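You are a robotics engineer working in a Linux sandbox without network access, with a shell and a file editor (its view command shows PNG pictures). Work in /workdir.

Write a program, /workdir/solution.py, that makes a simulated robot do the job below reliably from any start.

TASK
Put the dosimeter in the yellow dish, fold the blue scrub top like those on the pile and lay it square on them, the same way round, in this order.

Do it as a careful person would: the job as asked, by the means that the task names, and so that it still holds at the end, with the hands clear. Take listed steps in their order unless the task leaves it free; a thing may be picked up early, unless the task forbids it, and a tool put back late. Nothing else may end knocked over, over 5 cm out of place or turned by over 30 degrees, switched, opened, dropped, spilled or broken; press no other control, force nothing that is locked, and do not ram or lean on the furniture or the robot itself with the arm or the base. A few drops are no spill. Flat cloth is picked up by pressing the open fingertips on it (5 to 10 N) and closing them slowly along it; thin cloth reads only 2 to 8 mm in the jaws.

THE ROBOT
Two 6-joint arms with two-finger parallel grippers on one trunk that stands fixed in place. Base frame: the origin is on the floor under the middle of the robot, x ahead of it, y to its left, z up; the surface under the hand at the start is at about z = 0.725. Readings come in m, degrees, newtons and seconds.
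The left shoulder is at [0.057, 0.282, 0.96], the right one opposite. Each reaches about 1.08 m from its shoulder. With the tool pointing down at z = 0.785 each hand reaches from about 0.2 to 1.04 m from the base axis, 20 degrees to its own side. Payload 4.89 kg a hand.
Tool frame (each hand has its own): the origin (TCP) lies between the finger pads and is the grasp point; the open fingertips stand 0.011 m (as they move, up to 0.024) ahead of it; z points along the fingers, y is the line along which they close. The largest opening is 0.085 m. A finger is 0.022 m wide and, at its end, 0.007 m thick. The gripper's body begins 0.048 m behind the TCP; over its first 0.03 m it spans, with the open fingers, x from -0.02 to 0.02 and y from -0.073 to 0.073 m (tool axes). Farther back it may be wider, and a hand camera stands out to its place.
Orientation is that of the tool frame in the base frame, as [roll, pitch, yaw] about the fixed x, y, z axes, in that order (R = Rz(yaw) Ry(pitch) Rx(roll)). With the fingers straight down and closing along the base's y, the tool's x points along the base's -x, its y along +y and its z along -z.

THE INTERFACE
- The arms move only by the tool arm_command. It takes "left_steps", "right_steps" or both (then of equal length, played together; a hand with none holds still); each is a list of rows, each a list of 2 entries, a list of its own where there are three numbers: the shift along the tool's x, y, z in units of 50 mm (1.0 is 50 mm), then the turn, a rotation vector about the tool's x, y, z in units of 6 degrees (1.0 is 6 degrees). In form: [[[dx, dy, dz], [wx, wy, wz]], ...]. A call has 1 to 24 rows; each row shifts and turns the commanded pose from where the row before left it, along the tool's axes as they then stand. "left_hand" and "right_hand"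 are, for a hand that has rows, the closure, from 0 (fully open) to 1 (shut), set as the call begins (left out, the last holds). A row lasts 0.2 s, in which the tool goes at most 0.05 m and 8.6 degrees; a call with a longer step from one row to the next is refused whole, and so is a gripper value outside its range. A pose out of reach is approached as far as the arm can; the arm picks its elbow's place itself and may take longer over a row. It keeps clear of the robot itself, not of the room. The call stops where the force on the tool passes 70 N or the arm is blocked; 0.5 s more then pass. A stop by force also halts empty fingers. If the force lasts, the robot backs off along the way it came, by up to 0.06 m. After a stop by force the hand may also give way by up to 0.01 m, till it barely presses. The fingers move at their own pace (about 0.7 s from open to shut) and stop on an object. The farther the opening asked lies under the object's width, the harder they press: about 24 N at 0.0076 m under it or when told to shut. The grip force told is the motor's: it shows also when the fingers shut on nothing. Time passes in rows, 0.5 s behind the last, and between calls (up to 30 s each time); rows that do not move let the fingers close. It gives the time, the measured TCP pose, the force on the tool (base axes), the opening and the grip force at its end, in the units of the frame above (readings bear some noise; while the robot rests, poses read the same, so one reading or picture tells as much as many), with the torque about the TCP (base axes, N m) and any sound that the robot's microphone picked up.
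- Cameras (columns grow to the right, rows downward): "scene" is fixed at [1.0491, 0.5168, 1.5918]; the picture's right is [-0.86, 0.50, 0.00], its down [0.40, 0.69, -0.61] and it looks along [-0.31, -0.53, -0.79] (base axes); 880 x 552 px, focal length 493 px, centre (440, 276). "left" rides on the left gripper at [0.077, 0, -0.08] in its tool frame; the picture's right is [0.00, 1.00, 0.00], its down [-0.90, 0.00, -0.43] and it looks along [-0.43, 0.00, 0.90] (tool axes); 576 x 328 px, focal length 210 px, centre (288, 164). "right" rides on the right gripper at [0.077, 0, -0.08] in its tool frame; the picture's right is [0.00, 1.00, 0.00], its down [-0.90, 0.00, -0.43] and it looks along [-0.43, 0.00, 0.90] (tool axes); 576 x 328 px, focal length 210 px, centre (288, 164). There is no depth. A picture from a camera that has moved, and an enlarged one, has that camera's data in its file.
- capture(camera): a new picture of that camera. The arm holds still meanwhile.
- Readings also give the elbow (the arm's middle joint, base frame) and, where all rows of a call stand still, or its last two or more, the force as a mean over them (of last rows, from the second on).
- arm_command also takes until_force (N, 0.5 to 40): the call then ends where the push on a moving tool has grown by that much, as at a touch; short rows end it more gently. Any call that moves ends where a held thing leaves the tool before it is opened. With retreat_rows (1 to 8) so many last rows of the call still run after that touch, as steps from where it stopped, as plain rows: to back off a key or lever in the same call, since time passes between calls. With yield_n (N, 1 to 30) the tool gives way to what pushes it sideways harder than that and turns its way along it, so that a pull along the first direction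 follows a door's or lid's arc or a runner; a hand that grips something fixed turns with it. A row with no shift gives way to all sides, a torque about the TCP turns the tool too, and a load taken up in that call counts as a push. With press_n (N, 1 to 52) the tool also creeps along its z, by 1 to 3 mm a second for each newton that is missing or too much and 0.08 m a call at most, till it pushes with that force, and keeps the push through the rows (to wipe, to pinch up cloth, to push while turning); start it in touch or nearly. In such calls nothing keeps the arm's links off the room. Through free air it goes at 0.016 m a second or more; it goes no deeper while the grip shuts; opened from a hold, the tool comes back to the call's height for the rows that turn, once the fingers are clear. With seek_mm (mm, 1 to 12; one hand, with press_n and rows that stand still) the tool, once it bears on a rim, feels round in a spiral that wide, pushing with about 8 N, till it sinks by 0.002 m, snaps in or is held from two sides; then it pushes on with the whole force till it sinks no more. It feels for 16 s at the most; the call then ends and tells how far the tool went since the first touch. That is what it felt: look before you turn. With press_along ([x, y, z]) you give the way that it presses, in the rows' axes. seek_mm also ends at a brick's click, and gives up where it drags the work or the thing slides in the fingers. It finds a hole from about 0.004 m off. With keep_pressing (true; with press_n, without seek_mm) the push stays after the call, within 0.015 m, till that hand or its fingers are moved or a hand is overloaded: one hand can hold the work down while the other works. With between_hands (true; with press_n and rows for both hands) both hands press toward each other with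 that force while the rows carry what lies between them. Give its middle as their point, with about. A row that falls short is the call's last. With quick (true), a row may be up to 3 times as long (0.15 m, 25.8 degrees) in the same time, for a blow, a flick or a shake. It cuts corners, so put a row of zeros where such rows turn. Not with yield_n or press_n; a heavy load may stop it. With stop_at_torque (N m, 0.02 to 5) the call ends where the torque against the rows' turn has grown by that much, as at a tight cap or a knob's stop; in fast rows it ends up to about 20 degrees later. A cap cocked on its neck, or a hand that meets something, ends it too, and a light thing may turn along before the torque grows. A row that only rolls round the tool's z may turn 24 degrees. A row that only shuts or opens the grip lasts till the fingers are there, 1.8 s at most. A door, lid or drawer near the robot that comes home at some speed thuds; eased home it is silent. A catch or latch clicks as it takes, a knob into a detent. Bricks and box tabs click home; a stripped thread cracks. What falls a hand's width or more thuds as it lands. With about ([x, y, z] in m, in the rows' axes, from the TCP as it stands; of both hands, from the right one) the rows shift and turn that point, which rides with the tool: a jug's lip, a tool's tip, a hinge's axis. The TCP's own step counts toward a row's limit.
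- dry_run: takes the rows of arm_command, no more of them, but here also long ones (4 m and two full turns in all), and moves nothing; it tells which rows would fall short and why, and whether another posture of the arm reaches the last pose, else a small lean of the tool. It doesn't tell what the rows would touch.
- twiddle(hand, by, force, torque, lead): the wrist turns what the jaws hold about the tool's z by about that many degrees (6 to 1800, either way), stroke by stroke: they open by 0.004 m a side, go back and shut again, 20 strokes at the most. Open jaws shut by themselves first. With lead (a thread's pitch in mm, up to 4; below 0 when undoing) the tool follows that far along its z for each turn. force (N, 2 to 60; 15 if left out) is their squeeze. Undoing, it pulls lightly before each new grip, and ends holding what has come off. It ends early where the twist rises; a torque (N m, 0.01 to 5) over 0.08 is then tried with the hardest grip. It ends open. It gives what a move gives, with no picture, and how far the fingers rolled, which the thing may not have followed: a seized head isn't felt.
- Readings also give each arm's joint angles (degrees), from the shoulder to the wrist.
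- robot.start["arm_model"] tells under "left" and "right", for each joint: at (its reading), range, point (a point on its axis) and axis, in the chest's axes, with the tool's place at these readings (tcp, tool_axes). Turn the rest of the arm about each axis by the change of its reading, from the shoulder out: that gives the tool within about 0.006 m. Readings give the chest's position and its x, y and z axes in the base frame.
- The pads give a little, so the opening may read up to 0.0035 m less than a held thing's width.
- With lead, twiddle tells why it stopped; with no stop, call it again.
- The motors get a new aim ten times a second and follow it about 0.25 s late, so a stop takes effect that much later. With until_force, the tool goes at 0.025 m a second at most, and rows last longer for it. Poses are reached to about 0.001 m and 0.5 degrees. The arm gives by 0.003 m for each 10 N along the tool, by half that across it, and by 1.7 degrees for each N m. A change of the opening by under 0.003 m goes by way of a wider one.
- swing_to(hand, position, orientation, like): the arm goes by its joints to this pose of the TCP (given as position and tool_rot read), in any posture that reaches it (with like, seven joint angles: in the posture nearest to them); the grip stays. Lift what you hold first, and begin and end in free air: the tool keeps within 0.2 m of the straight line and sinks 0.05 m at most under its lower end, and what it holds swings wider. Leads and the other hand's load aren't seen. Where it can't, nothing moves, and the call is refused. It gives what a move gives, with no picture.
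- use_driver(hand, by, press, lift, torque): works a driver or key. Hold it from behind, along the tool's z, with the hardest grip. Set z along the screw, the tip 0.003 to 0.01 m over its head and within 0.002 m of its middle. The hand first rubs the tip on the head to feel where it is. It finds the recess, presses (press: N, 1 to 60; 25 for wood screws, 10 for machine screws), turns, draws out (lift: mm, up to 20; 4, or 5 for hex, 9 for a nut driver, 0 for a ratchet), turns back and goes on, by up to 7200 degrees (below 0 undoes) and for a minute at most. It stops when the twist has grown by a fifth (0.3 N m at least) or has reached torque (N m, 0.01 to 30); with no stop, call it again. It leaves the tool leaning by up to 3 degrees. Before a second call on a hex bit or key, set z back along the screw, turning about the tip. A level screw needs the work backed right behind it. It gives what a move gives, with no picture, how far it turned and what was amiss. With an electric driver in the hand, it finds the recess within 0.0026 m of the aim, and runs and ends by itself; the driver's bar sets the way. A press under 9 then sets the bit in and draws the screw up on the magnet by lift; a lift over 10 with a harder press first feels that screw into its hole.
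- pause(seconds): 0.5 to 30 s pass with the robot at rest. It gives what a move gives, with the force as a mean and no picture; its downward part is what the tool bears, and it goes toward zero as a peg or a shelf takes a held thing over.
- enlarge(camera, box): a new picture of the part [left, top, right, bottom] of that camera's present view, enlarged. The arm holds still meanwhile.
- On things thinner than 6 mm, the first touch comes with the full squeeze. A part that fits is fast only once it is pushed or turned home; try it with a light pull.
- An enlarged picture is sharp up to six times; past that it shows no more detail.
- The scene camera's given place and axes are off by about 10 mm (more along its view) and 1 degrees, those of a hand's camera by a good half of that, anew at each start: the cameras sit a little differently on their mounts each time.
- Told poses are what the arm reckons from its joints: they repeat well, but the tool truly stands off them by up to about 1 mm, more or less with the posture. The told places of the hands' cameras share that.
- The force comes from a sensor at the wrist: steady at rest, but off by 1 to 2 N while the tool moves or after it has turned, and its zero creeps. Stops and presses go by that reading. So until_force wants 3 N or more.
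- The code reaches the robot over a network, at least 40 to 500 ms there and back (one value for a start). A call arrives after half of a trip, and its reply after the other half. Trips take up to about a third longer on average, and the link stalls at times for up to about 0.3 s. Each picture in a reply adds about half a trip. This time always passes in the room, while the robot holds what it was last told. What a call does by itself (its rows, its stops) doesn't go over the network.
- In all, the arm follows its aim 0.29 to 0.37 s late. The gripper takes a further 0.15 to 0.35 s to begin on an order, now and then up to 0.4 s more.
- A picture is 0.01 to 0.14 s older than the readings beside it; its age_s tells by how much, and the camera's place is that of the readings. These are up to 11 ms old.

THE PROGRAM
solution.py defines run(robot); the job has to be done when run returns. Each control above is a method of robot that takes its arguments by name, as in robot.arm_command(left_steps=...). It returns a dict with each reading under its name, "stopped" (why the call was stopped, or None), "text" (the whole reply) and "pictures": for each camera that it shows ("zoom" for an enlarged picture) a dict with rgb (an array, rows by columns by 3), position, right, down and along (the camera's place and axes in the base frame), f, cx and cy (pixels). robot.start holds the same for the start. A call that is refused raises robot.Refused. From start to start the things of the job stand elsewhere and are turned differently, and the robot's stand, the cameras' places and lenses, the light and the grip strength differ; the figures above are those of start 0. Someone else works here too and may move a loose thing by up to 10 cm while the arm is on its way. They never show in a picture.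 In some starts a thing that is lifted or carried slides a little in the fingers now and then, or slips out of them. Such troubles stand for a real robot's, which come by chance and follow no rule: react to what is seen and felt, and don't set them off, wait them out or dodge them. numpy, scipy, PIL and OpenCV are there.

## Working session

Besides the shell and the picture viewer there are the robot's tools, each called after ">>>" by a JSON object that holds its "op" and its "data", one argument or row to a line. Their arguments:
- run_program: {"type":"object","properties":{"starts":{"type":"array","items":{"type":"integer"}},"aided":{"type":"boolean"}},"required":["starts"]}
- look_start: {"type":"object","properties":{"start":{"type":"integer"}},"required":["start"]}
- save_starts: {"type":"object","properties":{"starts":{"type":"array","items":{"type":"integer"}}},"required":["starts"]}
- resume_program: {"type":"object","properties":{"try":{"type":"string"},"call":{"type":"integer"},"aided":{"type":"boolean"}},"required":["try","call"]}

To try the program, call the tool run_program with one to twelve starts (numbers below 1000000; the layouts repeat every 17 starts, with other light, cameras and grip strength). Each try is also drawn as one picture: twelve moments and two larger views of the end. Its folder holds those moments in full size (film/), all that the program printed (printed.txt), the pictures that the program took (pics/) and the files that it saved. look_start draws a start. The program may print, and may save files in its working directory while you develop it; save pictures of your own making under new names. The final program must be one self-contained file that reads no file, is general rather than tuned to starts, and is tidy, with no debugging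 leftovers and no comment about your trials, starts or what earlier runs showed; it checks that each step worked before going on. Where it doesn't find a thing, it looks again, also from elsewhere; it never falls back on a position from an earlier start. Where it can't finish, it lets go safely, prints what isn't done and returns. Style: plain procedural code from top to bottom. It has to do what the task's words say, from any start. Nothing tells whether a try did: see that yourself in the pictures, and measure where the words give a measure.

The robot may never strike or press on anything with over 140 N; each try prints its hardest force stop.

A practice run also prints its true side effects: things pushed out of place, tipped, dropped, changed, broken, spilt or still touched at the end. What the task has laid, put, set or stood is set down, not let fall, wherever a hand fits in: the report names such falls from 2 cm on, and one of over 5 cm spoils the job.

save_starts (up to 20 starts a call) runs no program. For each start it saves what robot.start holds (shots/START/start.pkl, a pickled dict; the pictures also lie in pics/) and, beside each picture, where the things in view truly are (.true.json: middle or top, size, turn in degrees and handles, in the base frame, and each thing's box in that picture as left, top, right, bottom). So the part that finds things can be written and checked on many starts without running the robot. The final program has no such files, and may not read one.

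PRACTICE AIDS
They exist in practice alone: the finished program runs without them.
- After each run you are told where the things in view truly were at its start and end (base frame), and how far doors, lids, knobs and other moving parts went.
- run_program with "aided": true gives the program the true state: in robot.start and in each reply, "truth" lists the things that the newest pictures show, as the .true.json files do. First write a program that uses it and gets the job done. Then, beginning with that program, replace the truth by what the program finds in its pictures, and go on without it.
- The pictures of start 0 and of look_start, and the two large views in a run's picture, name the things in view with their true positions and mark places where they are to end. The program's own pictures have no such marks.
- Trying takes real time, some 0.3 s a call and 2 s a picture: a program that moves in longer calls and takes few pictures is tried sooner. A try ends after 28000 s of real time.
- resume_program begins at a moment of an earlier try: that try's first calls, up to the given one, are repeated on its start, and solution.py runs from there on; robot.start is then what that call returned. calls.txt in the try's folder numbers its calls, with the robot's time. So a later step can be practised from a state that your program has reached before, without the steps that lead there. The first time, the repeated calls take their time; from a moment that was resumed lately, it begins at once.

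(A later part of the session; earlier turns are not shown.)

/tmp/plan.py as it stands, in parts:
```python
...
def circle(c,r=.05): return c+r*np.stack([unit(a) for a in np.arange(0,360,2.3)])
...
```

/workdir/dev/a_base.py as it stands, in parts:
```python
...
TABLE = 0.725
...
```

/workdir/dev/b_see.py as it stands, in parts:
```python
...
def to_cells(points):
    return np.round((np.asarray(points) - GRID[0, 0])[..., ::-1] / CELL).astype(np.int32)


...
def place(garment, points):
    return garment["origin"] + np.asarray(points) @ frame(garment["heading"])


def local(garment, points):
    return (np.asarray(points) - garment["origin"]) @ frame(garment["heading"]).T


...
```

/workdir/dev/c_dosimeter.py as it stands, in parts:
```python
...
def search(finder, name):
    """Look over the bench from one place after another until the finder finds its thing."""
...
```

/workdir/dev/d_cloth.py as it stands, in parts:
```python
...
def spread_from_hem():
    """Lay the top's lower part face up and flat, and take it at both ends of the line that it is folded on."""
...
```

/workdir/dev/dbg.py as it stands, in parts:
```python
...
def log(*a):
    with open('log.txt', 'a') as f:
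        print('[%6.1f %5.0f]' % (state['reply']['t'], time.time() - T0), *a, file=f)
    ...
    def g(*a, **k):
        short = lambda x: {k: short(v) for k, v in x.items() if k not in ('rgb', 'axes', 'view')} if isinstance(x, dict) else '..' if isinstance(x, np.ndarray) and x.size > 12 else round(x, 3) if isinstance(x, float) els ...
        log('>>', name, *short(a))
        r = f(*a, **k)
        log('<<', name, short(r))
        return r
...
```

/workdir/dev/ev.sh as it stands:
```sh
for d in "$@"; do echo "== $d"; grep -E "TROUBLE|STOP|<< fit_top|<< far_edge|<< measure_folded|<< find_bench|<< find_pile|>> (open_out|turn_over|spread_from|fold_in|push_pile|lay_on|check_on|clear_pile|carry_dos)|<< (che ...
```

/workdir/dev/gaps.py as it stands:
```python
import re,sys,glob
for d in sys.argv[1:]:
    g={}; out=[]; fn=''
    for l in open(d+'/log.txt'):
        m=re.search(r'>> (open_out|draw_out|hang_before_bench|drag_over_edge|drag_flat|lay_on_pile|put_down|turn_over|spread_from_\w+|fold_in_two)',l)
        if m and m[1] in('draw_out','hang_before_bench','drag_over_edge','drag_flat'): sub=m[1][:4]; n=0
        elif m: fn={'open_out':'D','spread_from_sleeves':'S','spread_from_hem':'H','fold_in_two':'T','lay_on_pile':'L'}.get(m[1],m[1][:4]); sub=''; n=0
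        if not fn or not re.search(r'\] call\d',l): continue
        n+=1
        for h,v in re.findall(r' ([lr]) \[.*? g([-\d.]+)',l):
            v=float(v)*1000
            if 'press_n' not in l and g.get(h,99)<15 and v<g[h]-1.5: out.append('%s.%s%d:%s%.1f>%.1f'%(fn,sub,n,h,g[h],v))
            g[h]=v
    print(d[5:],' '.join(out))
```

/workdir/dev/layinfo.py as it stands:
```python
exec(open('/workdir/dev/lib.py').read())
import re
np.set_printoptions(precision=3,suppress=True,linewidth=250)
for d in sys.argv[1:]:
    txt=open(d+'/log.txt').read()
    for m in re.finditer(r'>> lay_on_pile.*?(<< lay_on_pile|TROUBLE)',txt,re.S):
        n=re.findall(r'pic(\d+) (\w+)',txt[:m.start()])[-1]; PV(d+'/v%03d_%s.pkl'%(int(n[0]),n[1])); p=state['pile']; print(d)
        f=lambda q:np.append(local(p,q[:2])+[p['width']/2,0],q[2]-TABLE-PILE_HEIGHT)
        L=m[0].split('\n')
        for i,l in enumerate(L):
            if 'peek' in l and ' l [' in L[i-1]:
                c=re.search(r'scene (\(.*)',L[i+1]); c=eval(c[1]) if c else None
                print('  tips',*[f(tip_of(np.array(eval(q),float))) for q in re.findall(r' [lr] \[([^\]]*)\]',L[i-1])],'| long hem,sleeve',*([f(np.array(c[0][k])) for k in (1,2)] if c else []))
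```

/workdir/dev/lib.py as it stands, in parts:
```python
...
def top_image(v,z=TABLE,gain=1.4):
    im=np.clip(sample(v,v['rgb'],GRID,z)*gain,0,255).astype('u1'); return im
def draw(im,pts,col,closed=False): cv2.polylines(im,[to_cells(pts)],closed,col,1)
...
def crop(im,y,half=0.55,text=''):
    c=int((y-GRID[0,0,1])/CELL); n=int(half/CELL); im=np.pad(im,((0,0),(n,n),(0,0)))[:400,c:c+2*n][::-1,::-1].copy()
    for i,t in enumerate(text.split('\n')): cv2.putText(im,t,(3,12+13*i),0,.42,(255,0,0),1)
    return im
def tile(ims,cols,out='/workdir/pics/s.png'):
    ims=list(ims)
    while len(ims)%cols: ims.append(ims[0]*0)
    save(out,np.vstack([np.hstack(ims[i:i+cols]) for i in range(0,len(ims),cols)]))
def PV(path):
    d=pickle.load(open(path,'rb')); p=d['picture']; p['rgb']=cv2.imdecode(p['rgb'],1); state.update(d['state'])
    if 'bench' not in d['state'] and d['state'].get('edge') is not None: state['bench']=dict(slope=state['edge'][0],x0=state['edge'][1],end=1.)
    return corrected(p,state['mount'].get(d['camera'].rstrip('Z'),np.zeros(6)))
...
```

>>> {"op": "run_program", "data": {
  "starts": [41,47,43,39,40,50],
  "aided": true
}}

```text
start 41: the program ran to its end; ended at 255 s after 139 calls; force stops 0; side effects: none; picture: runs/018_start41/film.png
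truly, at the start (base frame, m): dosimeter middle [0.713, -0.181, 0.733], turned -144.0 degrees; dosimeter dish top [0.761, -0.737, 0.729], turned -102.0 degrees; blue scrub top middle [0.86, 0.034, 0.764], its own corners (two of the hem, then the upper outer ends) [[0.731, 0.061, 0.727], [0.812, 0.047, 0.727], [0.856, -0.035, 0.726], [0.765, 0.144, 0.726]], the middle of its top edge [0.981, 0.04, 0.727], 14% lying open; folded blue scrub top middle [0.822, -0.468, 0.754], turned -95.0 degrees; folded blue scrub top middle [0.827, -0.471, 0.734], turned -98.0 degrees; yellow dish middle [0.761, -0.737, 0.736], turned -102.0 degrees
truly, at the end (base frame, m): dosimeter middle [0.762, -0.736, 0.737], turned 172.0 degrees; dosimeter dish top [0.761, -0.737, 0.729], turned -102.0 degrees; blue scrub top middle [0.833, -0.02, 0.761], its own corners (two of the hem, then the upper outer ends) [[0.873, -0.049, 0.727], [0.827, -0.046, 0.726], [0.731, -0.031, 0.726], [0.812, -0.102, 0.729]], the middle of its top edge [0.754, -0.046, 0.755], 15% lying open
Folding anew, since the left hand has no hold on the cloth.
 open_out
    look_at_cloth(); raise Enough()
                     ^^^^^^^^^^^^^^
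<run_path>.Enough

start 47: the program ran to its end; ended at 381 s after 179 calls; force stops 0; side effects: none; picture: runs/018_start47/film.png
truly, at the start (base frame, m): dosimeter middle [0.765, -0.252, 0.733], turned 4.0 degrees; dosimeter dish top [0.671, -0.76, 0.729], turned -99.0 degrees; blue scrub top middle [0.847, 0.021, 0.764], its own corners (two of the hem, then the upper outer ends) [[0.732, 0.086, 0.727], [0.805, 0.048, 0.727], [0.822, -0.044, 0.726], [0.79, 0.154, 0.726]], the middle of its top edge [0.964, -0.01, 0.727], 14% lying open; folded blue scrub top middle [0.828, -0.489, 0.754], turned -93.0 degrees; folded blue scrub top middle [0.833, -0.49, 0.734], turned -96.0 degrees; yellow dish middle [0.671, -0.76, 0.736], turned -99.0 degrees
truly, at the end (base frame, m): dosimeter middle [0.671, -0.758, 0.737], turned -38.0 degrees; dosimeter dish top [0.671, -0.76, 0.729], turned -99.0 degrees; blue scrub top middle [0.81, -0.494, 0.775], its own corners (two of the hem, then the upper outer ends) [[0.956, -0.453, 0.766], [0.942, -0.511, 0.766], [0.876, -0.417, 0.765], [0.869, -0.528, 0.778]], the middle of its top edge [0.996, -0.504, 0.766], 28% lying open; folded blue scrub top middle [0.835, -0.493, 0.754], turned -90.0 degrees; folded blue scrub top middle [0.84, -0.493, 0.734], turned -92.0 degrees
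The dosimeter is in the dish, and the scrub top lies folded on the pile.

start 43: the program ran to its end; ended at 376 s after 183 calls; force stops 0; side effects: none; picture: runs/018_start43/film.png
truly, at the start (base frame, m): dosimeter middle [0.644, -0.092, 0.733], turned 65.0 degrees; dosimeter dish top [0.66, -0.578, 0.729], turned -56.0 degrees; blue scrub top middle [0.893, 0.21, 0.764], its own corners (two of the hem, then the upper outer ends) [[0.771, 0.26, 0.727], [0.848, 0.232, 0.727], [0.877, 0.143, 0.726], [0.82, 0.335, 0.726]], the middle of its top edge [1.014, 0.194, 0.727], 14% lying open
truly, at the end (base frame, m): dosimeter middle [0.661, -0.578, 0.737], turned 21.0 degrees; dosimeter dish top [0.66, -0.578, 0.729], turned -56.0 degrees; blue scrub top middle [0.827, 0.071, 0.759], its own corners (two of the hem, then the upper outer ends) [[0.727, 0.088, 0.727], [0.651, 0.031, 0.727], [0.795, 0.083, 0.76], [0.798, 0.186, 0.726]], the middle of its top edge [0.866, -0.002, 0.727], 18% lying open
Folding anew, since the top sticks out from the pile.
 open_out
    look_at_cloth(); raise Enough()
                     ^^^^^^^^^^^^^^
<run_path>.Enough

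start 39: the program ran to its end; ended at 434 s after 183 calls; force stops 0; side effects: none; picture: runs/018_start39/film.png
truly, at the start (base frame, m): dosimeter middle [0.744, 0.053, 0.733], turned 151.0 degrees; dosimeter dish top [0.778, -0.438, 0.729], turned -76.0 degrees; blue scrub top middle [0.879, 0.447, 0.764], its own corners (two of the hem, then the upper outer ends) [[0.747, 0.452, 0.727], [0.829, 0.452, 0.727], [0.887, 0.378, 0.726], [0.767, 0.54, 0.726]], the middle of its top edge [0.998, 0.474, 0.727], 14% lying open
truly, at the end (base frame, m): dosimeter middle [0.778, -0.436, 0.737], turned 114.0 degrees; dosimeter dish top [0.778, -0.438, 0.729], turned -76.0 degrees; blue scrub top middle [0.892, 0.137, 0.76], its own corners (two of the hem, then the upper outer ends) [[0.791, 0.18, 0.727], [0.742, 0.122, 0.726], [0.941, 0.153, 0.726], [0.945, 0.099, 0.764]], the middle of its top edge [0.978, 0.164, 0.727], 15% lying open
Folding anew, since the top sticks out from the pile.
 open_out
    look_at_cloth(); raise Enough()
                     ^^^^^^^^^^^^^^
<run_path>.Enough

start 40: the program ran to its end; ended at 298 s after 155 calls; force stops 0; side effects: none; picture: runs/018_start40/film.png
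truly, at the start (base frame, m): dosimeter middle [0.836, 0.045, 0.733], turned -170.0 degrees; dosimeter dish top [0.808, -0.513, 0.729], turned -64.0 degrees; blue scrub top middle [0.901, 0.31, 0.764], its own corners (two of the hem, then the upper outer ends) [[0.8, 0.394, 0.727], [0.865, 0.344, 0.727], [0.865, 0.25, 0.726], [0.869, 0.451, 0.726]], the middle of its top edge [1.011, 0.258, 0.727], 14% lying open; folded blue scrub top middle [0.877, -0.247, 0.754], turned -92.0 degrees; folded blue scrub top middle [0.882, -0.247, 0.734], turned -95.0 degrees
truly, at the end (base frame, m): dosimeter middle [0.807, -0.511, 0.737], turned 153.0 degrees; dosimeter dish top [0.808, -0.513, 0.729], turned -64.0 degrees; blue scrub top middle [0.885, 0.136, 0.762], its own corners (two of the hem, then the upper outer ends) [[1.008, 0.138, 0.748], [0.917, 0.144, 0.726], [0.826, 0.104, 0.726], [0.97, 0.212, 0.726]], the middle of its top edge [0.986, 0.079, 0.743], 12% lying open
Folding anew, since the left hand has no hold on the cloth.
 open_out
    look_at_cloth(); raise Enough()
                     ^^^^^^^^^^^^^^
<run_path>.Enough

start 50: the program ran to its end; ended at 344 s after 190 calls; force stops 0; side effects: none; picture: runs/018_start50/film.png
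truly, at the start (base frame, m): dosimeter middle [0.731, 0.184, 0.733], turned 113.0 degrees; dosimeter dish top [0.778, -0.326, 0.729], turned -114.0 degrees; blue scrub top middle [0.857, 0.532, 0.764], its own corners (two of the hem, then the upper outer ends) [[0.735, 0.584, 0.727], [0.812, 0.554, 0.727], [0.84, 0.465, 0.726], [0.786, 0.658, 0.726]], the middle of its top edge [0.977, 0.514, 0.727], 14% lying open; yellow dish middle [0.778, -0.326, 0.736], turned -114.0 degrees; folded blue scrub top middle [0.876, -0.077, 0.754], turned -83.0 degrees; folded blue scrub top middle [0.879, -0.066, 0.734], turned -86.0 degrees
truly, at the end (base frame, m): dosimeter middle [0.778, -0.324, 0.737], turned 79.0 degrees; dosimeter dish top [0.778, -0.326, 0.729], turned -114.0 degrees; blue scrub top middle [0.853, 0.263, 0.762], its own corners (two of the hem, then the upper outer ends) [[0.69, 0.275, 0.727], [0.693, 0.233, 0.726], [0.863, 0.278, 0.726], [0.853, 0.327, 0.739]], the middle of its top edge [0.867, 0.289, 0.781], 15% lying open; folded blue scrub top middle [0.876, -0.077, 0.754], turned -83.0 degrees; yellow dish middle [0.778, -0.326, 0.736], turned -114.0 degrees
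The dosimeter is in the dish, and the scrub top lies folded on the pile.
```

```bash
cd /workdir; W=150 sh dev/ev.sh runs/018_* | grep -vE "find_pile|find_bench|carry_dos|far_edge|hang_before"; python3 dev/gaps.py runs/018_*; python3 dev/layinfo.py runs/018_*; python3 dev/hm.py 4 runs/018_*
```

```text
== runs/018_start39
[ 105.0   119] >> open_out
[ 174.0   871] << fit_top {'origin': ([0.906, 0.053]), 'heading': -118.483, 'score': 0.889}
[ 174.0   882] >> spread_from_sleeves {'origin': ([0.906, 0.053]), 'heading': -118.483, 'score': 0.889}
[ 227.6  1378] >> spread_from_hem
[ 278.8  1843] >> fold_in_two
[ 304.7  2022] << measure_folded [{'origin': ([0.628, 0.287]), 'heading': 175.995, 'length': 0.385}, {'origin': ([1.01 , 0.233]), 'heading': 175.995, 
[ 304.7  2022] >> lay_on_pile {'origin': ([0.628, 0.287]), 'heading': 175.995, 'length': 0.385} {'origin': ([1.01 , 0.233]), 'heading': 175.995, 'widt
[ 365.9  2631] >> check_on_pile
[ 377.7  2648] TROUBLE the top sticks out from the pile
[ 388.5  2657] >> clear_pile
== runs/018_start40
[  70.4    88] >> open_out
[ 132.2   787] << fit_top {'origin': ([0.775, 0.09 ]), 'heading': -127.646, 'score': 0.882}
[ 132.2   791] >> spread_from_sleeves {'origin': ([0.775, 0.09 ]), 'heading': -127.646, 'score': 0.882}
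[ 175.6  1179] >> spread_from_hem
[ 223.0  1608] >> fold_in_two
[ 245.2  1791] << measure_folded [{'origin': ([0.643, 0.25 ]), 'heading': 178.406, 'length': 0.376}, {'origin': ([1.019, 0.236]), 'heading': 178.406, 
[ 245.2  1791] >> lay_on_pile {'origin': ([0.643, 0.25 ]), 'heading': 178.406, 'length': 0.376} {'origin': ([1.019, 0.236]), 'heading': 178.406, 'widt
[ 272.8  2085] call139 21r 5.4s l [0.707, -0.052, 1.322, 24, -18, 13] F[-0.4, -0.2, 1.3] g0.0000 r [0.964, -0.075, 1.311, 61, 23, 152] F[-1.9, 6.0, -3
[ 272.8  2085] TROUBLE the left hand has no hold on the cloth
[ 288.7  2263] >> clear_pile
== runs/018_start41
[  71.0    92] >> open_out
[ 132.8   787] << fit_top {'origin': ([ 0.755, -0.031]), 'heading': -129.051, 'score': 0.919}
[ 132.8   791] >> spread_from_sleeves {'origin': ([ 0.755, -0.031]), 'heading': -129.051, 'score': 0.919}
[ 181.7  1250] >> spread_from_hem
[ 222.8  1700] >> fold_in_two
[ 228.9  1810] TROUBLE the left hand has no hold on the cloth
[ 244.4  2073] >> clear_pile
== runs/018_start43
[  84.6   107] >> open_out
[ 147.8   811] << fit_top {'origin': ([0.745, 0.07 ]), 'heading': -128.229, 'score': 0.906}
[ 147.8   818] >> spread_from_sleeves {'origin': ([0.745, 0.07 ]), 'heading': -128.229, 'score': 0.906}
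[ 197.3  1279] >> spread_from_hem
[ 246.9  1736] >> fold_in_two
[ 267.1  1907] << measure_folded [{'origin': ([0.571, 0.244]), 'heading': 180.304, 'length': 0.391}, {'origin': ([0.962, 0.226]), 'heading': 180.304, 
[ 267.1  1907] >> lay_on_pile {'origin': ([0.571, 0.244]), 'heading': 180.304, 'length': 0.391} {'origin': ([0.962, 0.226]), 'heading': 180.304, 'widt
[ 322.2  2481] >> check_on_pile
[ 329.6  2494] TROUBLE the top sticks out from the pile
[ 338.1  2501] >> clear_pile
== runs/018_start47
[  91.8   108] >> open_out
[ 160.1   870] << fit_top {'origin': ([ 0.727, -0.022]), 'heading': -130.862, 'score': 0.905}
[ 160.1   883] >> spread_from_sleeves {'origin': ([ 0.727, -0.022]), 'heading': -130.862, 'score': 0.905}
[ 205.2  1355] >> spread_from_hem
[ 248.8  1788] >> fold_in_two
[ 268.4  1952] >> push_pile 0.15
[ 290.0  1985] << measure_folded [{'origin': ([0.589, 0.231]), 'heading': 180.856, 'length': 0.382}, {'origin': ([0.971, 0.233]), 'heading': 180.856, 
[ 290.0  1985] >> lay_on_pile {'origin': ([0.589, 0.231]), 'heading': 180.856, 'length': 0.382} {'origin': ([0.971, 0.233]), 'heading': 180.856, 'widt
[ 332.8  2430] >> check_on_pile
[ 342.0  2442] << check_on_pile None
[ 349.8  2446] >> push_pile -0.149
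[ 372.9  2527] >> check_on_pile
[ 380.2  2538] << check_on_pile None
== runs/018_start50
[  70.1    87] >> open_out
[ 126.6   738] << fit_top {'origin': ([0.741, 0.249]), 'heading': -128.305, 'score': 0.875}
[ 126.6   743] >> spread_from_sleeves {'origin': ([0.741, 0.249]), 'heading': -128.305, 'score': 0.875}
[ 176.6  1221] >> spread_from_hem
[ 222.6  1799] >> fold_in_two
[ 241.7  1971] << measure_folded [{'origin': ([0.597, 0.427]), 'heading': 169.525, 'length': 0.371}, {'origin': ([0.962, 0.359]), 'heading': 169.525, 
[ 241.7  1971] >> lay_on_pile {'origin': ([0.597, 0.427]), 'heading': 169.525, 'length': 0.371} {'origin': ([0.962, 0.359]), 'heading': 169.525, 'widt
[ 280.1  2422] >> check_on_pile
[ 287.2  2432] << check_on_pile None
[ 298.4  2442] >> clear_pile
018_start39 S.drag8:l5.8>3.2
018_start40 L.7:l6.7>0.0
018_start41 S.drag8:l4.8>3.2
018_start43 S.4:l6.9>3.3 H.hang2:r3.6>1.7 H.drag13:r5.6>3.3
018_start47 
018_start50 S.4:l6.9>3.7 S.drag8:l6.9>3.7
runs/018_start39
  tips [0.319 0.351 0.537] [0.307 0.1   0.541] | long hem,sleeve [0.39  0.364 0.108] [0.296 0.099 0.096]
  tips [-0.013  0.35   0.303] [-0.011  0.076  0.305] | long hem,sleeve [ 0.141  0.427 -0.031] [0.182 0.091 0.002]
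  tips [0.253 0.35  0.025] [0.25  0.079 0.025] | long hem,sleeve [ 0.141  0.431 -0.032] [0.182 0.091 0.001]
runs/018_start40
runs/018_start43
  tips [0.318 0.355 0.537] [0.32  0.075 0.543] | long hem,sleeve [0.322 0.257 0.1  ] [0.284 0.108 0.081]
  tips [-0.007  0.356  0.303] [-0.014  0.076  0.304] | long hem,sleeve [0.182 0.287 0.002] [0.215 0.133 0.004]
  tips [0.252 0.353 0.023] [0.251 0.072 0.026] | long hem,sleeve [0.182 0.286 0.002] [0.215 0.132 0.001]
runs/018_start47
  tips [0.32  0.346 0.538] [0.319 0.077 0.538] | long hem,sleeve [0.315 0.06  0.168] [0.278 0.14  0.064]
  tips [-0.007  0.351  0.303] [-0.014  0.08   0.301] | long hem,sleeve [0.114 0.071 0.02 ] [0.215 0.136 0.001]
  tips [0.251 0.348 0.023] [0.252 0.079 0.028] | long hem,sleeve [0.121 0.07  0.002] [0.216 0.136 0.001]
runs/018_start50
  tips [0.319 0.342 0.534] [0.316 0.094 0.544] | long hem,sleeve [0.246 0.033 0.201] [0.26  0.127 0.074]
  tips [-0.013  0.346  0.302] [-0.015  0.084  0.304] | long hem,sleeve [0.103 0.041 0.007] [0.2   0.139 0.002]
  tips [0.253 0.342 0.027] [0.253 0.083 0.025] | long hem,sleeve [0.104 0.044 0.002] [0.201 0.139 0.001]
018_start39 L[-0.9 -0.5 -0.3] R[ 0.1  0.7 -0.3] near[0.7 2.7 2.1] neck[ 0.8 -1.6] top5.9 TRUE out[ 0.5  0.6  0.2 -2.4] z0.822  sticks out from the pile
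018_start43 L[-0.7 -0.3 -0.7] R[-0.5 -0.3 -0.7] near[1.5 2.1 1.5] neck[ 0.6 -1.2] top5.5 TRUE out[-1.1 -0.6 -2.6  0.6] z0.817  sticks out from the pile
018_start47 L[-0.2 -0.4 -0.6] R[-0.6 -0.2 -0.8] near[ 0.2 -0.   0.2] neck[-1.3 -0.4] top3.7 TRUE out[ 0.9 -0.1 -1.2 -1.5] z0.811 << check_on_pile
018_start47 L[-0.  -0.  -0.4] R[-0.4 -0.4 -0.8] near[0.2 0.2 0.2] neck[-1.  -0.3] top3.7 TRUE out[-1.6  0.6  0.3 -1.2] z0.810 << check_on_pile
018_start50 L[ 0.6 -0.2 -1. ] R[ 0.4 -0.2 -2. ] near[-0.6  0.2  0.2] neck[-0.1  0.6] top4.1 TRUE out[-1.2  0.4  0.7 -1.5] z0.811 << check_on_pile
```

View /workdir/pics/s.png

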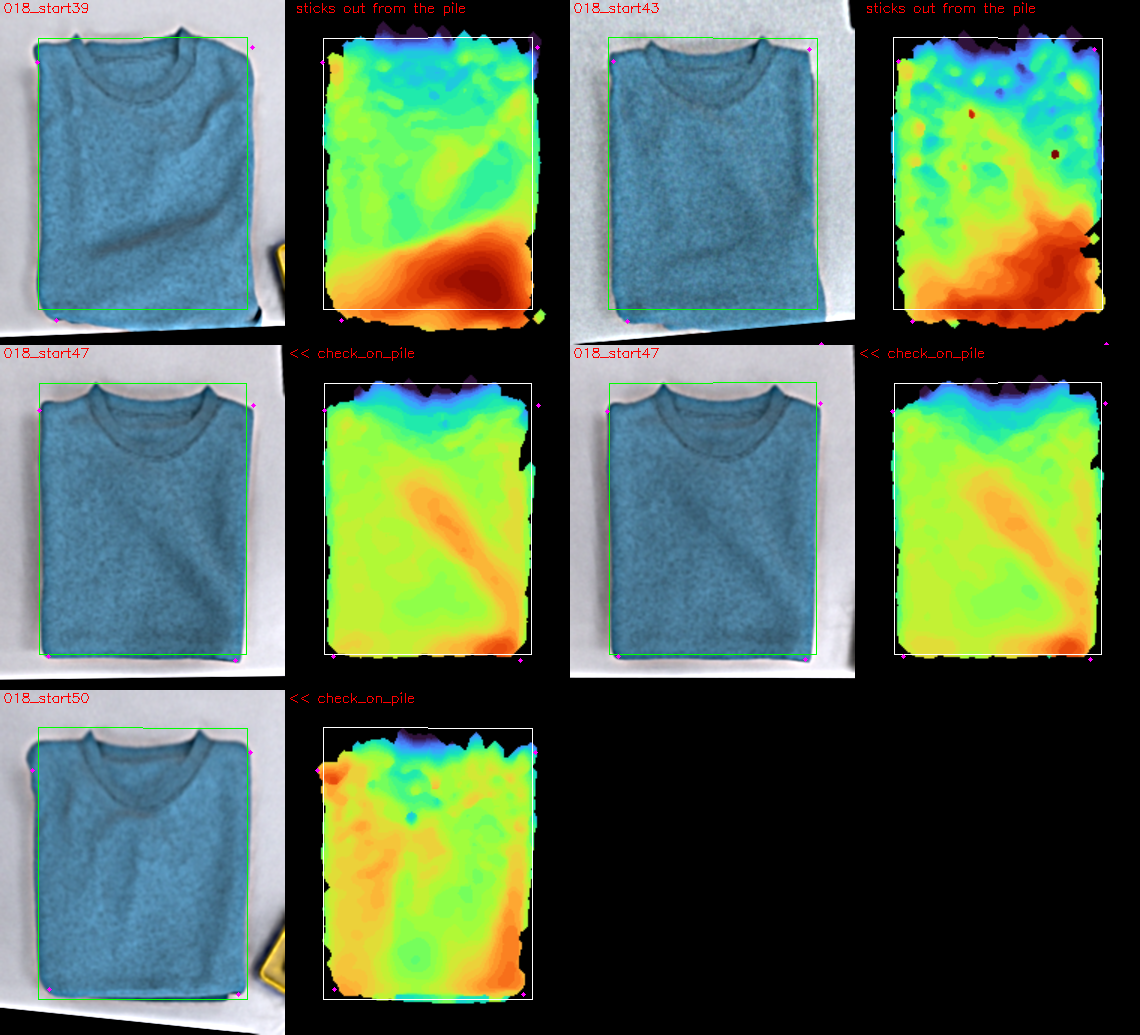

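```bash
cd /workdir; for s in 39 43 40; do echo == $s; awk '/>> lay_on_pile/{f=1} /<< lay_on_pile|put_down/{f=0} f' runs/018_start$s/log.txt | grep -E "call|TEXT" | head -24 | cut -c1-260; done; echo == 41;  awk '/>> spread_from_hem/{f=1} /put_down/{f=0} f' runs/018_start41/log.txt | grep -E "call|TEXT" | tail -13 | cut -c1-260
```

```text
== 39
[ 310.6  2027] call133 12r 5.9s l [0.938, 0.095, 0.878, 24, 5, -169] F[1.5, -4.3, -2.1] g0.0605 r [0.67, 0.111, 0.879, 30, -2, -4] F[-6.2, -0.4, 2.8] g0.0601 {'quick': True} 
[ 312.9  2036] call134 6r 2.3s l [0.966, 0.084, 0.75, 24, 4, -169] F[1.6, -4.1, 1.7] g0.0608 r [0.692, 0.132, 0.749, 30, -2, -4] F[-6.0, -1.1, 6.1] g0.0605  
[ 315.5  2067] call135 2r 2.6s l [0.967, 0.083, 0.754, 24, 4, -169] F[1.8, -5.0, 9.0] g0.0299 r [0.69, 0.133, 0.753, 30, -2, -4] F[-5.2, -0.5, 5.7] g0.0288 {'press_n': 7.0} 
[ 321.8  2162] call136 2r 6.3s l [0.967, 0.083, 0.754, 24, 4, -169] F[1.4, -4.2, 7.2] g0.0065 r [0.689, 0.133, 0.754, 30, -2, -4] F[-4.8, -0.7, 5.0] g0.0040 {'press_n': 7.0} 
[ 324.8  2201] call137 2r 3.0s l [0.963, 0.086, 0.768, 23, 5, -169] F[1.5, -4.2, -2.2] g0.0050 r [0.69, 0.132, 0.774, 30, -2, -4] F[-5.8, -0.3, 2.4] g0.0040  
[ 326.3  2218] call138 2r 1.5s r [0.692, 0.133, 0.755, 30, -2, -4] F[-5.7, 0.0, 4.3] g0.0040  
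[ 328.6  2243] call139 1r 2.3s r [0.692, 0.133, 0.754, 30, -2, -4] F[-5.9, 0.0, 2.7] g0.0598  
[ 329.8  2258] call140 1r 1.2s r [0.692, 0.132, 0.748, 30, -2, -4] F[-6.5, -1.3, 6.2] g0.0601  
[ 332.2  2289] call141 2r 2.4s r [0.692, 0.133, 0.751, 30, -2, -4] F[-5.0, -0.6, 8.7] g0.0389 {'press_n': 8.5} 
[ 334.2  2313] call142 2r 2.0s r [0.69, 0.133, 0.752, 30, -2, -4] F[-5.1, -0.7, 6.7] g0.0202 {'press_n': 8.5} 
[ 336.7  2340] call143 2r 2.5s r [0.69, 0.133, 0.752, 30, -2, -4] F[-5.5, -0.3, 6.5] g0.0043 {'press_n': 8.5} 
[ 338.1  2355] call144 2r 1.4s r [0.691, 0.131, 0.773, 30, -2, -4] F[-6.1, 0.1, 2.4] g0.0043  
[ 344.6  2424] call145 24r 6.5s l [0.908, 0.308, 1.297, 32, -4, -99] F[1.7, -2.5, -3.9] g0.0047 r [0.779, 0.064, 1.302, 30, 20, 41] F[-2.9, -0.5, 0.1] g0.0043  
[ 350.4  2479] call146 23r 5.8s l [0.751, -0.0, 1.32, 26, -16, 15] F[0.4, 1.3, -1.9] g0.0047 r [0.991, -0.036, 1.312, 66, 27, 156] F[3.2, -3.1, 0.0] g0.0043  
[ 355.8  2531] call148 16r 5.4s l [0.737, -0.327, 1.083, 28, -31, 18] F[1.5, 0.7, -2.0] g0.0047 r [1.01, -0.348, 1.088, 30, 2, 159] F[2.4, 0.0, -0.7] g0.0043  
[ 360.9  2592] call150 15r 5.1s l [0.759, -0.056, 0.805, -2, -45, 17] F[0.3, -1.2, 0.8] g0.0043 r [1.018, -0.088, 0.808, 29, 6, 158] F[3.3, -1.8, 0.6] g0.0043  
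[ 365.9  2631] call152 9r 5.0s l [0.746, -0.018, 0.932, -2, -45, 17] F[0.1, -0.4, 0.4] g0.0356 r [0.982, -0.098, 0.942, 29, 6, 158] F[3.1, -1.8, -0.8] g0.0353  
== 43
[ 271.2  1911] call133 11r 4.1s l [0.905, 0.086, 0.877, 12, 3, -165] F[-3.4, 0.4, 4.8] g0.0604 r [0.629, 0.076, 0.874, 6, 0, 1] F[-5.0, -2.0, 5.1] g0.0604 {'quick': True} 
[ 273.3  1920] call134 6r 2.1s l [0.934, 0.076, 0.751, 12, 3, -165] F[-3.6, 0.7, 9.5] g0.0604 r [0.656, 0.095, 0.746, 6, 0, 0] F[-5.4, -2.8, 8.1] g0.0604  
[ 275.7  1952] call135 2r 2.4s l [0.933, 0.076, 0.756, 12, 3, -165] F[-2.8, 1.2, 7.6] g0.0290 r [0.655, 0.095, 0.751, 6, 0, 0] F[-3.8, -1.8, 7.2] g0.0290 {'press_n': 7.0} 
[ 278.8  1994] call136 2r 3.1s l [0.932, 0.076, 0.758, 12, 3, -165] F[-3.7, 0.7, 6.6] g0.0050 r [0.655, 0.095, 0.752, 6, 0, 0] F[-4.1, -2.0, 6.6] g0.0040 {'press_n': 7.0} 
[ 280.1  2013] call137 2r 1.3s l [0.932, 0.077, 0.774, 11, 3, -164] F[-3.5, 1.0, 4.5] g0.0050 r [0.654, 0.094, 0.773, 6, 0, 0] F[-4.7, -1.7, 4.9] g0.0040  
[ 281.4  2026] call138 2r 1.3s r [0.654, 0.095, 0.752, 6, 0, 1] F[-4.4, -2.7, 7.2] g0.0040  
[ 283.4  2051] call139 1r 2.0s r [0.654, 0.095, 0.752, 6, 0, 1] F[-5.2, -2.7, 5.9] g0.0597  
[ 284.5  2063] call140 1r 1.1s r [0.655, 0.096, 0.747, 6, 0, 0] F[-5.2, -2.4, 8.4] g0.0601  
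[ 286.5  2091] call141 2r 2.0s r [0.655, 0.096, 0.75, 6, 0, 0] F[-4.4, -1.9, 7.0] g0.0383 {'press_n': 8.5} 
[ 288.4  2114] call142 2r 1.9s r [0.654, 0.095, 0.752, 6, 0, 0] F[-4.8, -1.7, 8.3] g0.0191 {'press_n': 8.5} 
[ 294.4  2180] call143 2r 6.0s r [0.655, 0.096, 0.752, 6, 0, 0] F[-4.6, -2.2, 8.2] g0.0056 {'press_n': 8.5} 
[ 295.6  2193] call144 2r 1.2s r [0.653, 0.094, 0.773, 6, 0, 1] F[-4.4, -2.5, 5.1] g0.0053  
[ 301.9  2270] call145 24r 6.3s l [0.87, 0.264, 1.298, 29, -5, -98] F[-1.3, 1.3, 3.4] g0.0043 r [0.75, 0.012, 1.302, 24, 15, 39] F[-2.9, 0.9, 2.1] g0.0053  
[ 306.9  2329] call146 21r 5.0s l [0.74, -0.106, 1.319, 28, -22, 14] F[2.3, 1.4, -1.7] g0.0043 r [1.01, -0.141, 1.316, 63, 18, 150] F[-2.8, -2.0, -1.3] g0.0053  
[ 312.4  2387] call148 18r 5.5s l [0.708, -0.421, 1.076, 40, -52, 12] F[0.8, 1.8, -1.8] g0.0040 r [0.988, -0.468, 1.087, 30, -1, 148] F[0.1, -0.7, -1.7] g0.0053  
[ 317.7  2447] call150 15r 5.3s l [0.747, -0.164, 0.803, -4, -45, 13] F[-0.7, -0.2, -0.6] g0.0040 r [1.016, -0.202, 0.81, 25, -7, 150] F[1.1, -1.8, -1.9] g0.0053  
[ 322.2  2481] call152 9r 4.5s l [0.736, -0.124, 0.931, -4, -45, 13] F[-1.3, -0.3, -1.1] g0.0347 r [0.983, -0.199, 0.946, 25, -7, 150] F[1.8, -1.0, -1.8] g0.0353  
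== 40
[ 248.8  1795] call133 12r 3.6s l [0.952, 0.094, 0.881, 24, 6, -166] F[-0.9, 0.4, -3.8] g0.0605 r [0.691, 0.08, 0.876, 24, -1, -2] F[7.8, -3.7, 0.0] g0.0605 {'quick': True} 
[ 250.7  1805] call134 6r 1.9s l [0.981, 0.086, 0.75, 24, 6, -167] F[-1.6, 0.7, 3.3] g0.0608 r [0.716, 0.098, 0.751, 24, -1, -2] F[7.8, -5.0, 6.1] g0.0608  
[ 252.4  1824] call135 2r 1.7s l [0.982, 0.086, 0.754, 24, 5, -167] F[-0.9, 1.0, 9.2] g0.0311 r [0.717, 0.098, 0.755, 25, -1, -2] F[10.6, -3.7, 12.2] g0.0305 {'press_n': 7.0} 
[ 258.3  1904] call136 2r 5.9s l [0.981, 0.086, 0.756, 24, 5, -167] F[-0.2, 1.3, 7.6] g0.0081 r [0.717, 0.098, 0.755, 25, -1, -2] F[8.5, -5.2, 13.0] g0.0084 {'press_n': 7.0} 
[ 260.3  1929] call137 2r 2.0s l [0.978, 0.085, 0.767, 23, 6, -167] F[-0.6, 0.9, -4.1] g0.0073 r [0.713, 0.098, 0.768, 24, -1, -2] F[8.7, -3.4, -1.3] g0.0076  
[ 267.4  2013] call138 24r 7.1s l [0.89, 0.283, 1.297, 31, -5, -99] F[-1.0, -0.7, -2.5] g0.0067 r [0.785, 0.037, 1.302, 30, 19, 40] F[4.3, -0.1, -1.8] g0.0073  
[ 272.8  2085] call139 21r 5.4s l [0.707, -0.052, 1.322, 24, -18, 13] F[-0.4, -0.2, 1.3] g0.0000 r [0.964, -0.075, 1.311, 61, 23, 152] F[-1.9, 6.0, -3.5] g0.0067  STOP stopped in row 21 (left hand): the held thing left the tool; the commanded pose is now the m
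[ 272.8  2085]    TEXT t: 272.8 | left_position: [0.7067, -0.0525, 1.322] | left_tool_rot: [-156.4, 19.0, -163.0] | left_force: [-0.4, -0.2, 1.3] | left_ft_torque: [0.12, 0.0, 0.06] | left_finger_gap: 0.0 | left_gripper_force: 15.7 | left_joint angles: [24.7, 
== 41
[ 200.2  1476] call111 7r 2.2s l [0.58, 0.193, 1.266, 9, 0, 0] F[-0.2, 0.1, -0.8] g0.0852 {'quick': True} 
[ 202.5  1498] call113 7r 2.3s l [0.706, 0.42, 0.876, 0, 0, 89] F[-0.5, 1.7, 1.6] g0.0348 {'quick': True} 
[ 204.5  1515] call114 6r 2.0s l [0.738, 0.421, 0.75, 0, 0, 89] F[-3.0, 1.1, 11.0] g0.0352  
[ 210.4  1573] call115 2r 5.9s l [0.738, 0.421, 0.752, 1, 0, 89] F[-2.5, 0.9, 8.0] g0.0053 {'press_n': 7.0} 
[ 211.5  1586] call116 2r 1.1s l [0.735, 0.421, 0.771, 0, 0, 89] F[-1.3, 0.8, 0.9] g0.0053  
[ 214.4  1610] call117 9r 2.9s r [0.938, -0.018, 0.896, 27, 12, -2] F[0.1, -0.2, 0.4] g0.0352  
[ 216.9  1632] call118 8r 2.5s r [0.701, -0.022, 0.876, 0, 0, 89] F[1.2, -5.1, 2.1] g0.0352 {'quick': True} 
[ 218.8  1656] call119 6r 1.9s r [0.727, -0.005, 0.749, 0, 0, 88] F[-0.4, -5.5, 9.5] g0.0355  
[ 221.7  1683] call120 2r 2.9s r [0.728, -0.005, 0.75, 0, 0, 89] F[0.0, -3.5, 7.6] g0.0036 {'press_n': 7.0} 
[ 222.8  1700] call121 2r 1.1s r [0.726, -0.007, 0.772, 0, 0, 89] F[0.7, -4.5, 1.1] g0.0032  
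[ 225.8  1760] call122 11r 3.0s l [0.443, 0.47, 1.187, 0, 0, 90] F[-0.5, 0.7, 1.2] g0.0053 r [0.438, 0.051, 1.186, 0, 0, 89] F[0.7, -4.4, 0.8] g0.0032 {'quick': True} 
[ 228.9  1810] call123 24r 3.1s r [0.438, -0.0, 1.188, 0, 0, 89] F[0.2, -0.9, -0.5] g0.0032 {'until_force': 3} STOP stopped in row 11 (right hand): the force on the tool changed by as much as was asked; the commanded pose now lies on the row's line, as far alo
[ 228.9  1810]    TEXT t: 228.9 | left_position: [0.4424, 0.469, 1.1872] | left_tool_rot: [179.9, -0.3, -90.5] | left_force: [-1.0, 0.5, 1.8] | left_ft_torque: [0.06, -0.01, -0.09] | left_finger_gap: 0.0 | left_gripper_force: 30.7 | left_joint angles: [-27.8, 
```

```bash
cd /workdir; cat > dev/stretch.py <<'EOF'
import re,sys,numpy as np
for d in sys.argv[1:]:
    L=[l for l in open(d+'/log.txt')]; out=[]; prev=None; up=None
    for l in L:
        m=re.search(r'>> hang_before_bench (\S+)',l)
        if m: up=m[1]
        if 'TEXT' in l or not re.search(r'\] call\d',l): continue
        P={h:(np.array(eval(p)),np.array(eval(f)),float(g)) for h,p,f,g in re.findall(r' ([lr]) (\[.*?\]) F(\[.*?\]) g([-\d.]+)',l)}
        if "until_force': 3" in l and prev and len(prev)==2:
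            s0=np.linalg.norm(prev['l'][0][:3]-prev['r'][0][:3])+.01; s1=np.linalg.norm(prev['l'][0][:3]-P['r'][0][:3])
            out.append('%s: %.3f%+.3f F%.1f g%.1f/%.1f'%(up,s0,s1-s0,P['r'][1][1]-prev['r'][1][1],prev['l'][2]*1e3,prev['r'][2]*1e3))
        prev=P
    print(d[5:],' | '.join(out[-4:]))
EOF
python3 dev/stretch.py runs/01[458]_*; grep -A1 call123 runs/018_start41/log.txt | cut -c200-900; grep -E "^ *(122|123|124)" runs/018_start41/calls.txt | cut -c1-300
```

```text
014_start19 0.6: 0.623+0.067 F3.6 g3.2/3.5 | 0.62: 0.516+0.130 F0.1 g3.5/3.5 | 0.6: 0.626+0.064 F4.5 g2.6/3.2
014_start24 
014_start26 0.6: 0.620+0.068 F-0.9 g3.2/3.5 | 0.62: 0.413+0.131 F3.2 g4.1/3.2 | 0.72: 0.412+0.032 F-0.5 g3.2/2.4 | 0.44: 0.418+0.060 F-2.5 g4.9/4.1
014_start30 
014_start31 
014_start38 0.6: 0.607+0.063 F1.8 g3.6/2.8 | 0.62: 0.519+0.131 F2.1 g3.1/2.8 | 0.72: 0.406+0.016 F0.8 g3.1/3.6 | 0.44: 0.424+0.051 F1.0 g3.9/3.6
015_start19 0.6: 0.612+0.068 F2.7 g3.5/3.2 | 0.62: 0.506+0.131 F0.4 g4.8/2.9 | 0.72: 0.412+0.025 F2.8 g3.2/2.9 | 0.44: 0.425+0.053 F3.3 g1.6/2.9
015_start24 0.6: 0.612+0.087 F0.4 g2.9/3.6 | 0.62: 0.600+0.095 F2.7 g4.0/3.6 | 0.72: 0.407+0.030 F1.7 g4.9/3.2 | 0.44: 0.421+0.058 F1.9 g2.3/3.6
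015_start26 0.6: 0.617+0.053 F-2.2 g3.5/2.7 | 0.62: 0.562+0.112 F4.3 g3.2/2.7 | 0.72: 0.404+0.027 F-1.4 g3.2/2.7 | 0.44: 0.430+0.038 F-0.6 g4.9/4.1
015_start28 0.6: 0.587+0.031 F2.8 g3.4/4.9 | 0.6: 0.691+0.074 F2.6 g3.0/3.4 | 0.62: 0.514+0.130 F0.3 g4.2/3.0 | 0.72: 0.416+0.036 F1.9 g3.0/4.2
015_start30 0.6: 0.617+0.075 F3.6 g3.6/2.3 | 0.62: 0.615+0.085 F3.3 g3.6/2.3 | 0.72: 0.404+0.011 F2.3 g4.0/3.6 | 0.44: 0.424+0.046 F-0.8 g4.9/4.0
015_start31 0.6: 0.607+0.067 F2.1 g3.0/3.7 | 0.6: 0.501+0.074 F1.5 g3.0/3.7
018_start39 0.6: 0.608+0.060 F2.0 g2.9/4.0 | 0.62: 0.408+0.129 F0.0 g3.6/2.5 | 0.72: 0.421+0.035 F2.4 g3.6/3.6 | 0.44: 0.399+0.064 F1.7 g2.9/3.2
018_start40 0.6: 0.605+0.044 F5.0 g3.6/3.9 | 0.62: 0.526+0.130 F2.0 g3.9/3.6 | 0.72: 0.414+0.024 F1.2 g2.5/3.1 | 0.44: 0.429+0.042 F-3.7 g3.9/2.8
018_start41 0.6: 0.605+0.063 F5.8 g2.4/4.0 | 0.62: 0.561+0.092 F0.1 g5.3/4.0 | 0.72: 0.409+0.019 F3.7 g2.9/3.6 | 0.44: 0.429+0.041 F3.5 g5.3/3.2
018_start43 0.6: 0.623+0.065 F-1.0 g2.6/2.6 | 0.62: 0.566+0.088 F3.1 g2.6/2.6 | 0.72: 0.405+0.045 F-0.4 g3.6/3.6 | 0.44: 0.417+0.047 F1.6 g3.3/3.3
018_start47 0.6: 0.603+0.083 F3.8 g3.1/3.1 | 0.62: 0.605+0.079 F4.2 g3.5/3.1 | 0.72: 0.412+0.017 F-0.2 g3.9/3.1 | 0.44: 0.430+0.040 F0.7 g3.1/2.7
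018_start50 0.6: 0.626+0.059 F-0.1 g3.2/2.3 | 0.62: 0.518+0.130 F2.1 g3.2/2.3 | 0.72: 0.413+0.016 F1.5 g3.7/3.7 | 0.44: 0.426+0.035 F-1.8 g5.3/3.7
ed; the commanded pose now lies on the row's line, as far along as the tool got
 0.0 | left_gripper_force: 30.7 | left_joint angles: [-27.8, -17.1, 0.0, 97.8, 80.5, 89.8, 61.7] | left_elbow: [-0.0468, 0.355, 1.3658] | right_position: [0.4377, -0.0, 1.1875] | right_tool_rot: [179.8, -0.4, -90.8] | right_force: [0.2, -0.9, -0.
122 225.8 s arm_command
123 228.9 s arm_command
124 229.0 s capture
```

```bash
cd /workdir; cat > dev/pst.py <<'EOF'
import re,sys,numpy as np
rows=[]
for d in sys.argv[1:]:
    cur={}; fn=''
    for l in open(d+'/log.txt'):
        m=re.search(r'>> (open_out|lay_on_pile|spread_from_\w+|clear_pile)',l)
        if m: fn={'open_out':'D','spread_from_sleeves':'S','spread_from_hem':'T','lay_on_pile':'L','clear_pile':'C'}[m[1]]; k=0
        if '>> pinch' in l and fn: k+=1
        m=re.search(r'\] call\d+ \d+r ([\d.]+)s',l)
        if not fn or not m: continue
        for h,p,f,g in re.findall(r' ([lr]) (\[.*?\]) F(\[.*?\]) g([-\d.]+)',l):
            g=float(g)*1e3; p=eval(p)
            if 'press_n' in l and g<12:
                cur[h]=dict(run=d[5:],fn=fn+str(min(k,2)),h=h,dur=float(m[1]),g=[g],z=p[2],lean=np.hypot(*p[3:5])); rows.append(cur[h])
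            elif g>12: cur.pop(h,None)
            elif h in cur: cur[h]['g'].append(g)
print(len(rows))
for fn in sorted({r['fn'] for r in rows}):
    for long in (0,1):
        R=[r for r in rows if r['fn']==fn and (r['dur']>4.5)==long]
        if R: print(fn,'long' if long else 'short',len(R),'lost',sum(r['g'][-1]<.9 for r in R),'partial',sum(.9<r['g'][-1]<.6*r['g'][0] for r in R),'g0 %.1f'%np.mean([r['g'][0] for r in R]))
for r in rows:
    if r['g'][-1]<.9: print(r)
EOF
python3 dev/pst.py runs/01[3458]_*
```

```text
190
C1 short 3 lost 0 partial 0 g0 3.2
D1 short 18 lost 0 partial 0 g0 3.6
D1 long 10 lost 0 partial 2 g0 4.3
D2 short 13 lost 2 partial 0 g0 2.8
D2 long 19 lost 1 partial 8 g0 4.6
L1 short 17 lost 0 partial 1 g0 6.3
L1 long 17 lost 1 partial 1 g0 6.6
S1 short 10 lost 0 partial 0 g0 3.7
S1 long 9 lost 0 partial 3 g0 5.4
S2 short 14 lost 0 partial 0 g0 3.3
S2 long 24 lost 1 partial 9 g0 4.5
T1 short 4 lost 0 partial 0 g0 3.5
T1 long 14 lost 0 partial 4 g0 4.7
T2 short 10 lost 0 partial 0 g0 3.6
T2 long 8 lost 1 partial 2 g0 4.5
{'run': '013_start21', 'fn': 'D2', 'h': 'l', 'dur': 1.7, 'g': [0.0], 'z': 0.871, 'lean': np.float64(30.14962686336267)}
{'run': '013_start21', 'fn': 'D2', 'h': 'r', 'dur': 1.7, 'g': [0.0], 'z': 0.844, 'lean': np.float64(24.186773244895647)}
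{'run': '014_start19', 'fn': 'S2', 'h': 'r', 'dur': 6.0, 'g': [7.0, 0.0], 'z': 0.752, 'lean': np.float64(0.0)}
{'run': '015_start28', 'fn': 'T2', 'h': 'r', 'dur': 6.0, 'g': [8.0, 0.0], 'z': 0.751, 'lean': np.float64(0.0)}
{'run': '015_start31', 'fn': 'D2', 'h': 'l', 'dur': 6.0, 'g': [5.8999999999999995, 0.0], 'z': 0.756, 'lean': np.float64(0.0)}
{'run': '018_start40', 'fn': 'L1', 'h': 'l', 'dur': 5.9, 'g': [8.1, 7.3, 6.7, 0.0], 'z': 0.756, 'lean': np.float64(24.515301344262525)}
```

```bash
cd /workdir; cat > dev/hemv.py <<'EOF'
"""hemv.py cols rundirs: the hem stage with the pinch spots, and the half folded top"""
exec(open('/workdir/dev/lib.py').read())
import re
from numpy import array
ims=[]
for d in sys.argv[2:]:
  txt=open(d+'/log.txt').read()
  for m in re.finditer(r'>> spread_from_hem((?!TROUBLE).)*?<< measure_folded ([^\n]*)',txt,re.S):
    seg=m[0]; pics=re.findall(r'pic(\d+) left( \(.*)?\n',seg); top,fold=eval(m[2])
    hem=eval(re.search(r'<< far_edge (.*)',seg)[1]); sp=[eval(x) for x in re.findall(r">> pinch \{'\w+': \[(array\(.*?\))",seg)]
    v=PV(d+'/v%03d_left.pkl'%int(pics[0][0])); im=top_image(v,TABLE+.004,1.2)
    draw(im,place(hem,[(-.25,0),(.25,0)]),(255,0,0)); [cv2.circle(im,tuple(to_cells(s)),4,(255,0,0),1) for s in sp]
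    t=''
    if pics[0][1]:
        c=np.array(eval(pics[0][1])[0])[:2,:2]; t+=' hem corners %s'%local(hem,c).round(3).tolist()
    ims.append(crop(im,hem['origin'][1],.33,d[5:])[60:330])
    v=PV(d+'/v%03d_left.pkl'%int(pics[-1][0])); im=top_image(v,TABLE+.008,1.2)
    draw(im,place(fold,[(-.25,0),(.25,0)]),(255,0,0)); draw(im,place(top,[(-.1,0),(.1,0)]),(255,0,0))
    if pics[-1][1]:
        c=np.array(eval(pics[-1][1])[0])[:2,:2]; t+=' then %s'%local(top,c).round(3).tolist(); [cv2.circle(im,tuple(to_cells(s)),3,(255,0,255),-1) for s in c]
    ims.append(crop(im,fold['origin'][1],.33,'%.3f'%top['length'])[60:330]); print(d[5:],top['length'],t)
tile(ims,int(sys.argv[1]))
EOF
python3 dev/hemv.py 4 runs/018_* runs/015_start{19,24,30}
```

```text
018_start39 0.385  hem corners [[0.229, -0.015], [-0.208, -0.056]] then [[0.284, 0.111], [-0.184, 0.081]]
018_start40 0.376  hem corners [[0.219, -0.052], [-0.234, -0.027]] then [[0.241, 0.068], [-0.24, 0.064]]
018_start43 0.391  hem corners [[0.221, -0.014], [-0.21, -0.055]] then [[0.276, 0.116], [-0.191, 0.081]]
018_start47 0.382  hem corners [[0.215, -0.05], [-0.223, -0.049]] then [[0.246, 0.068], [-0.244, 0.069]]
018_start50 0.371  hem corners [[0.212, -0.035], [-0.227, -0.046]] then [[0.253, 0.052], [-0.234, 0.042]]
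015_start19 0.362  hem corners [[0.212, -0.052], [-0.215, -0.053]] then [[0.284, 0.06], [-0.189, 0.028]]
015_start24 0.384  hem corners [[0.212, -0.053], [-0.24, 0.002]] then [[0.21, 0.077], [-0.261, 0.103]]
015_start30 0.364  hem corners [[0.208, -0.048], [-0.226, -0.045]] then [[0.262, 0.059], [-0.227, 0.037]]
```

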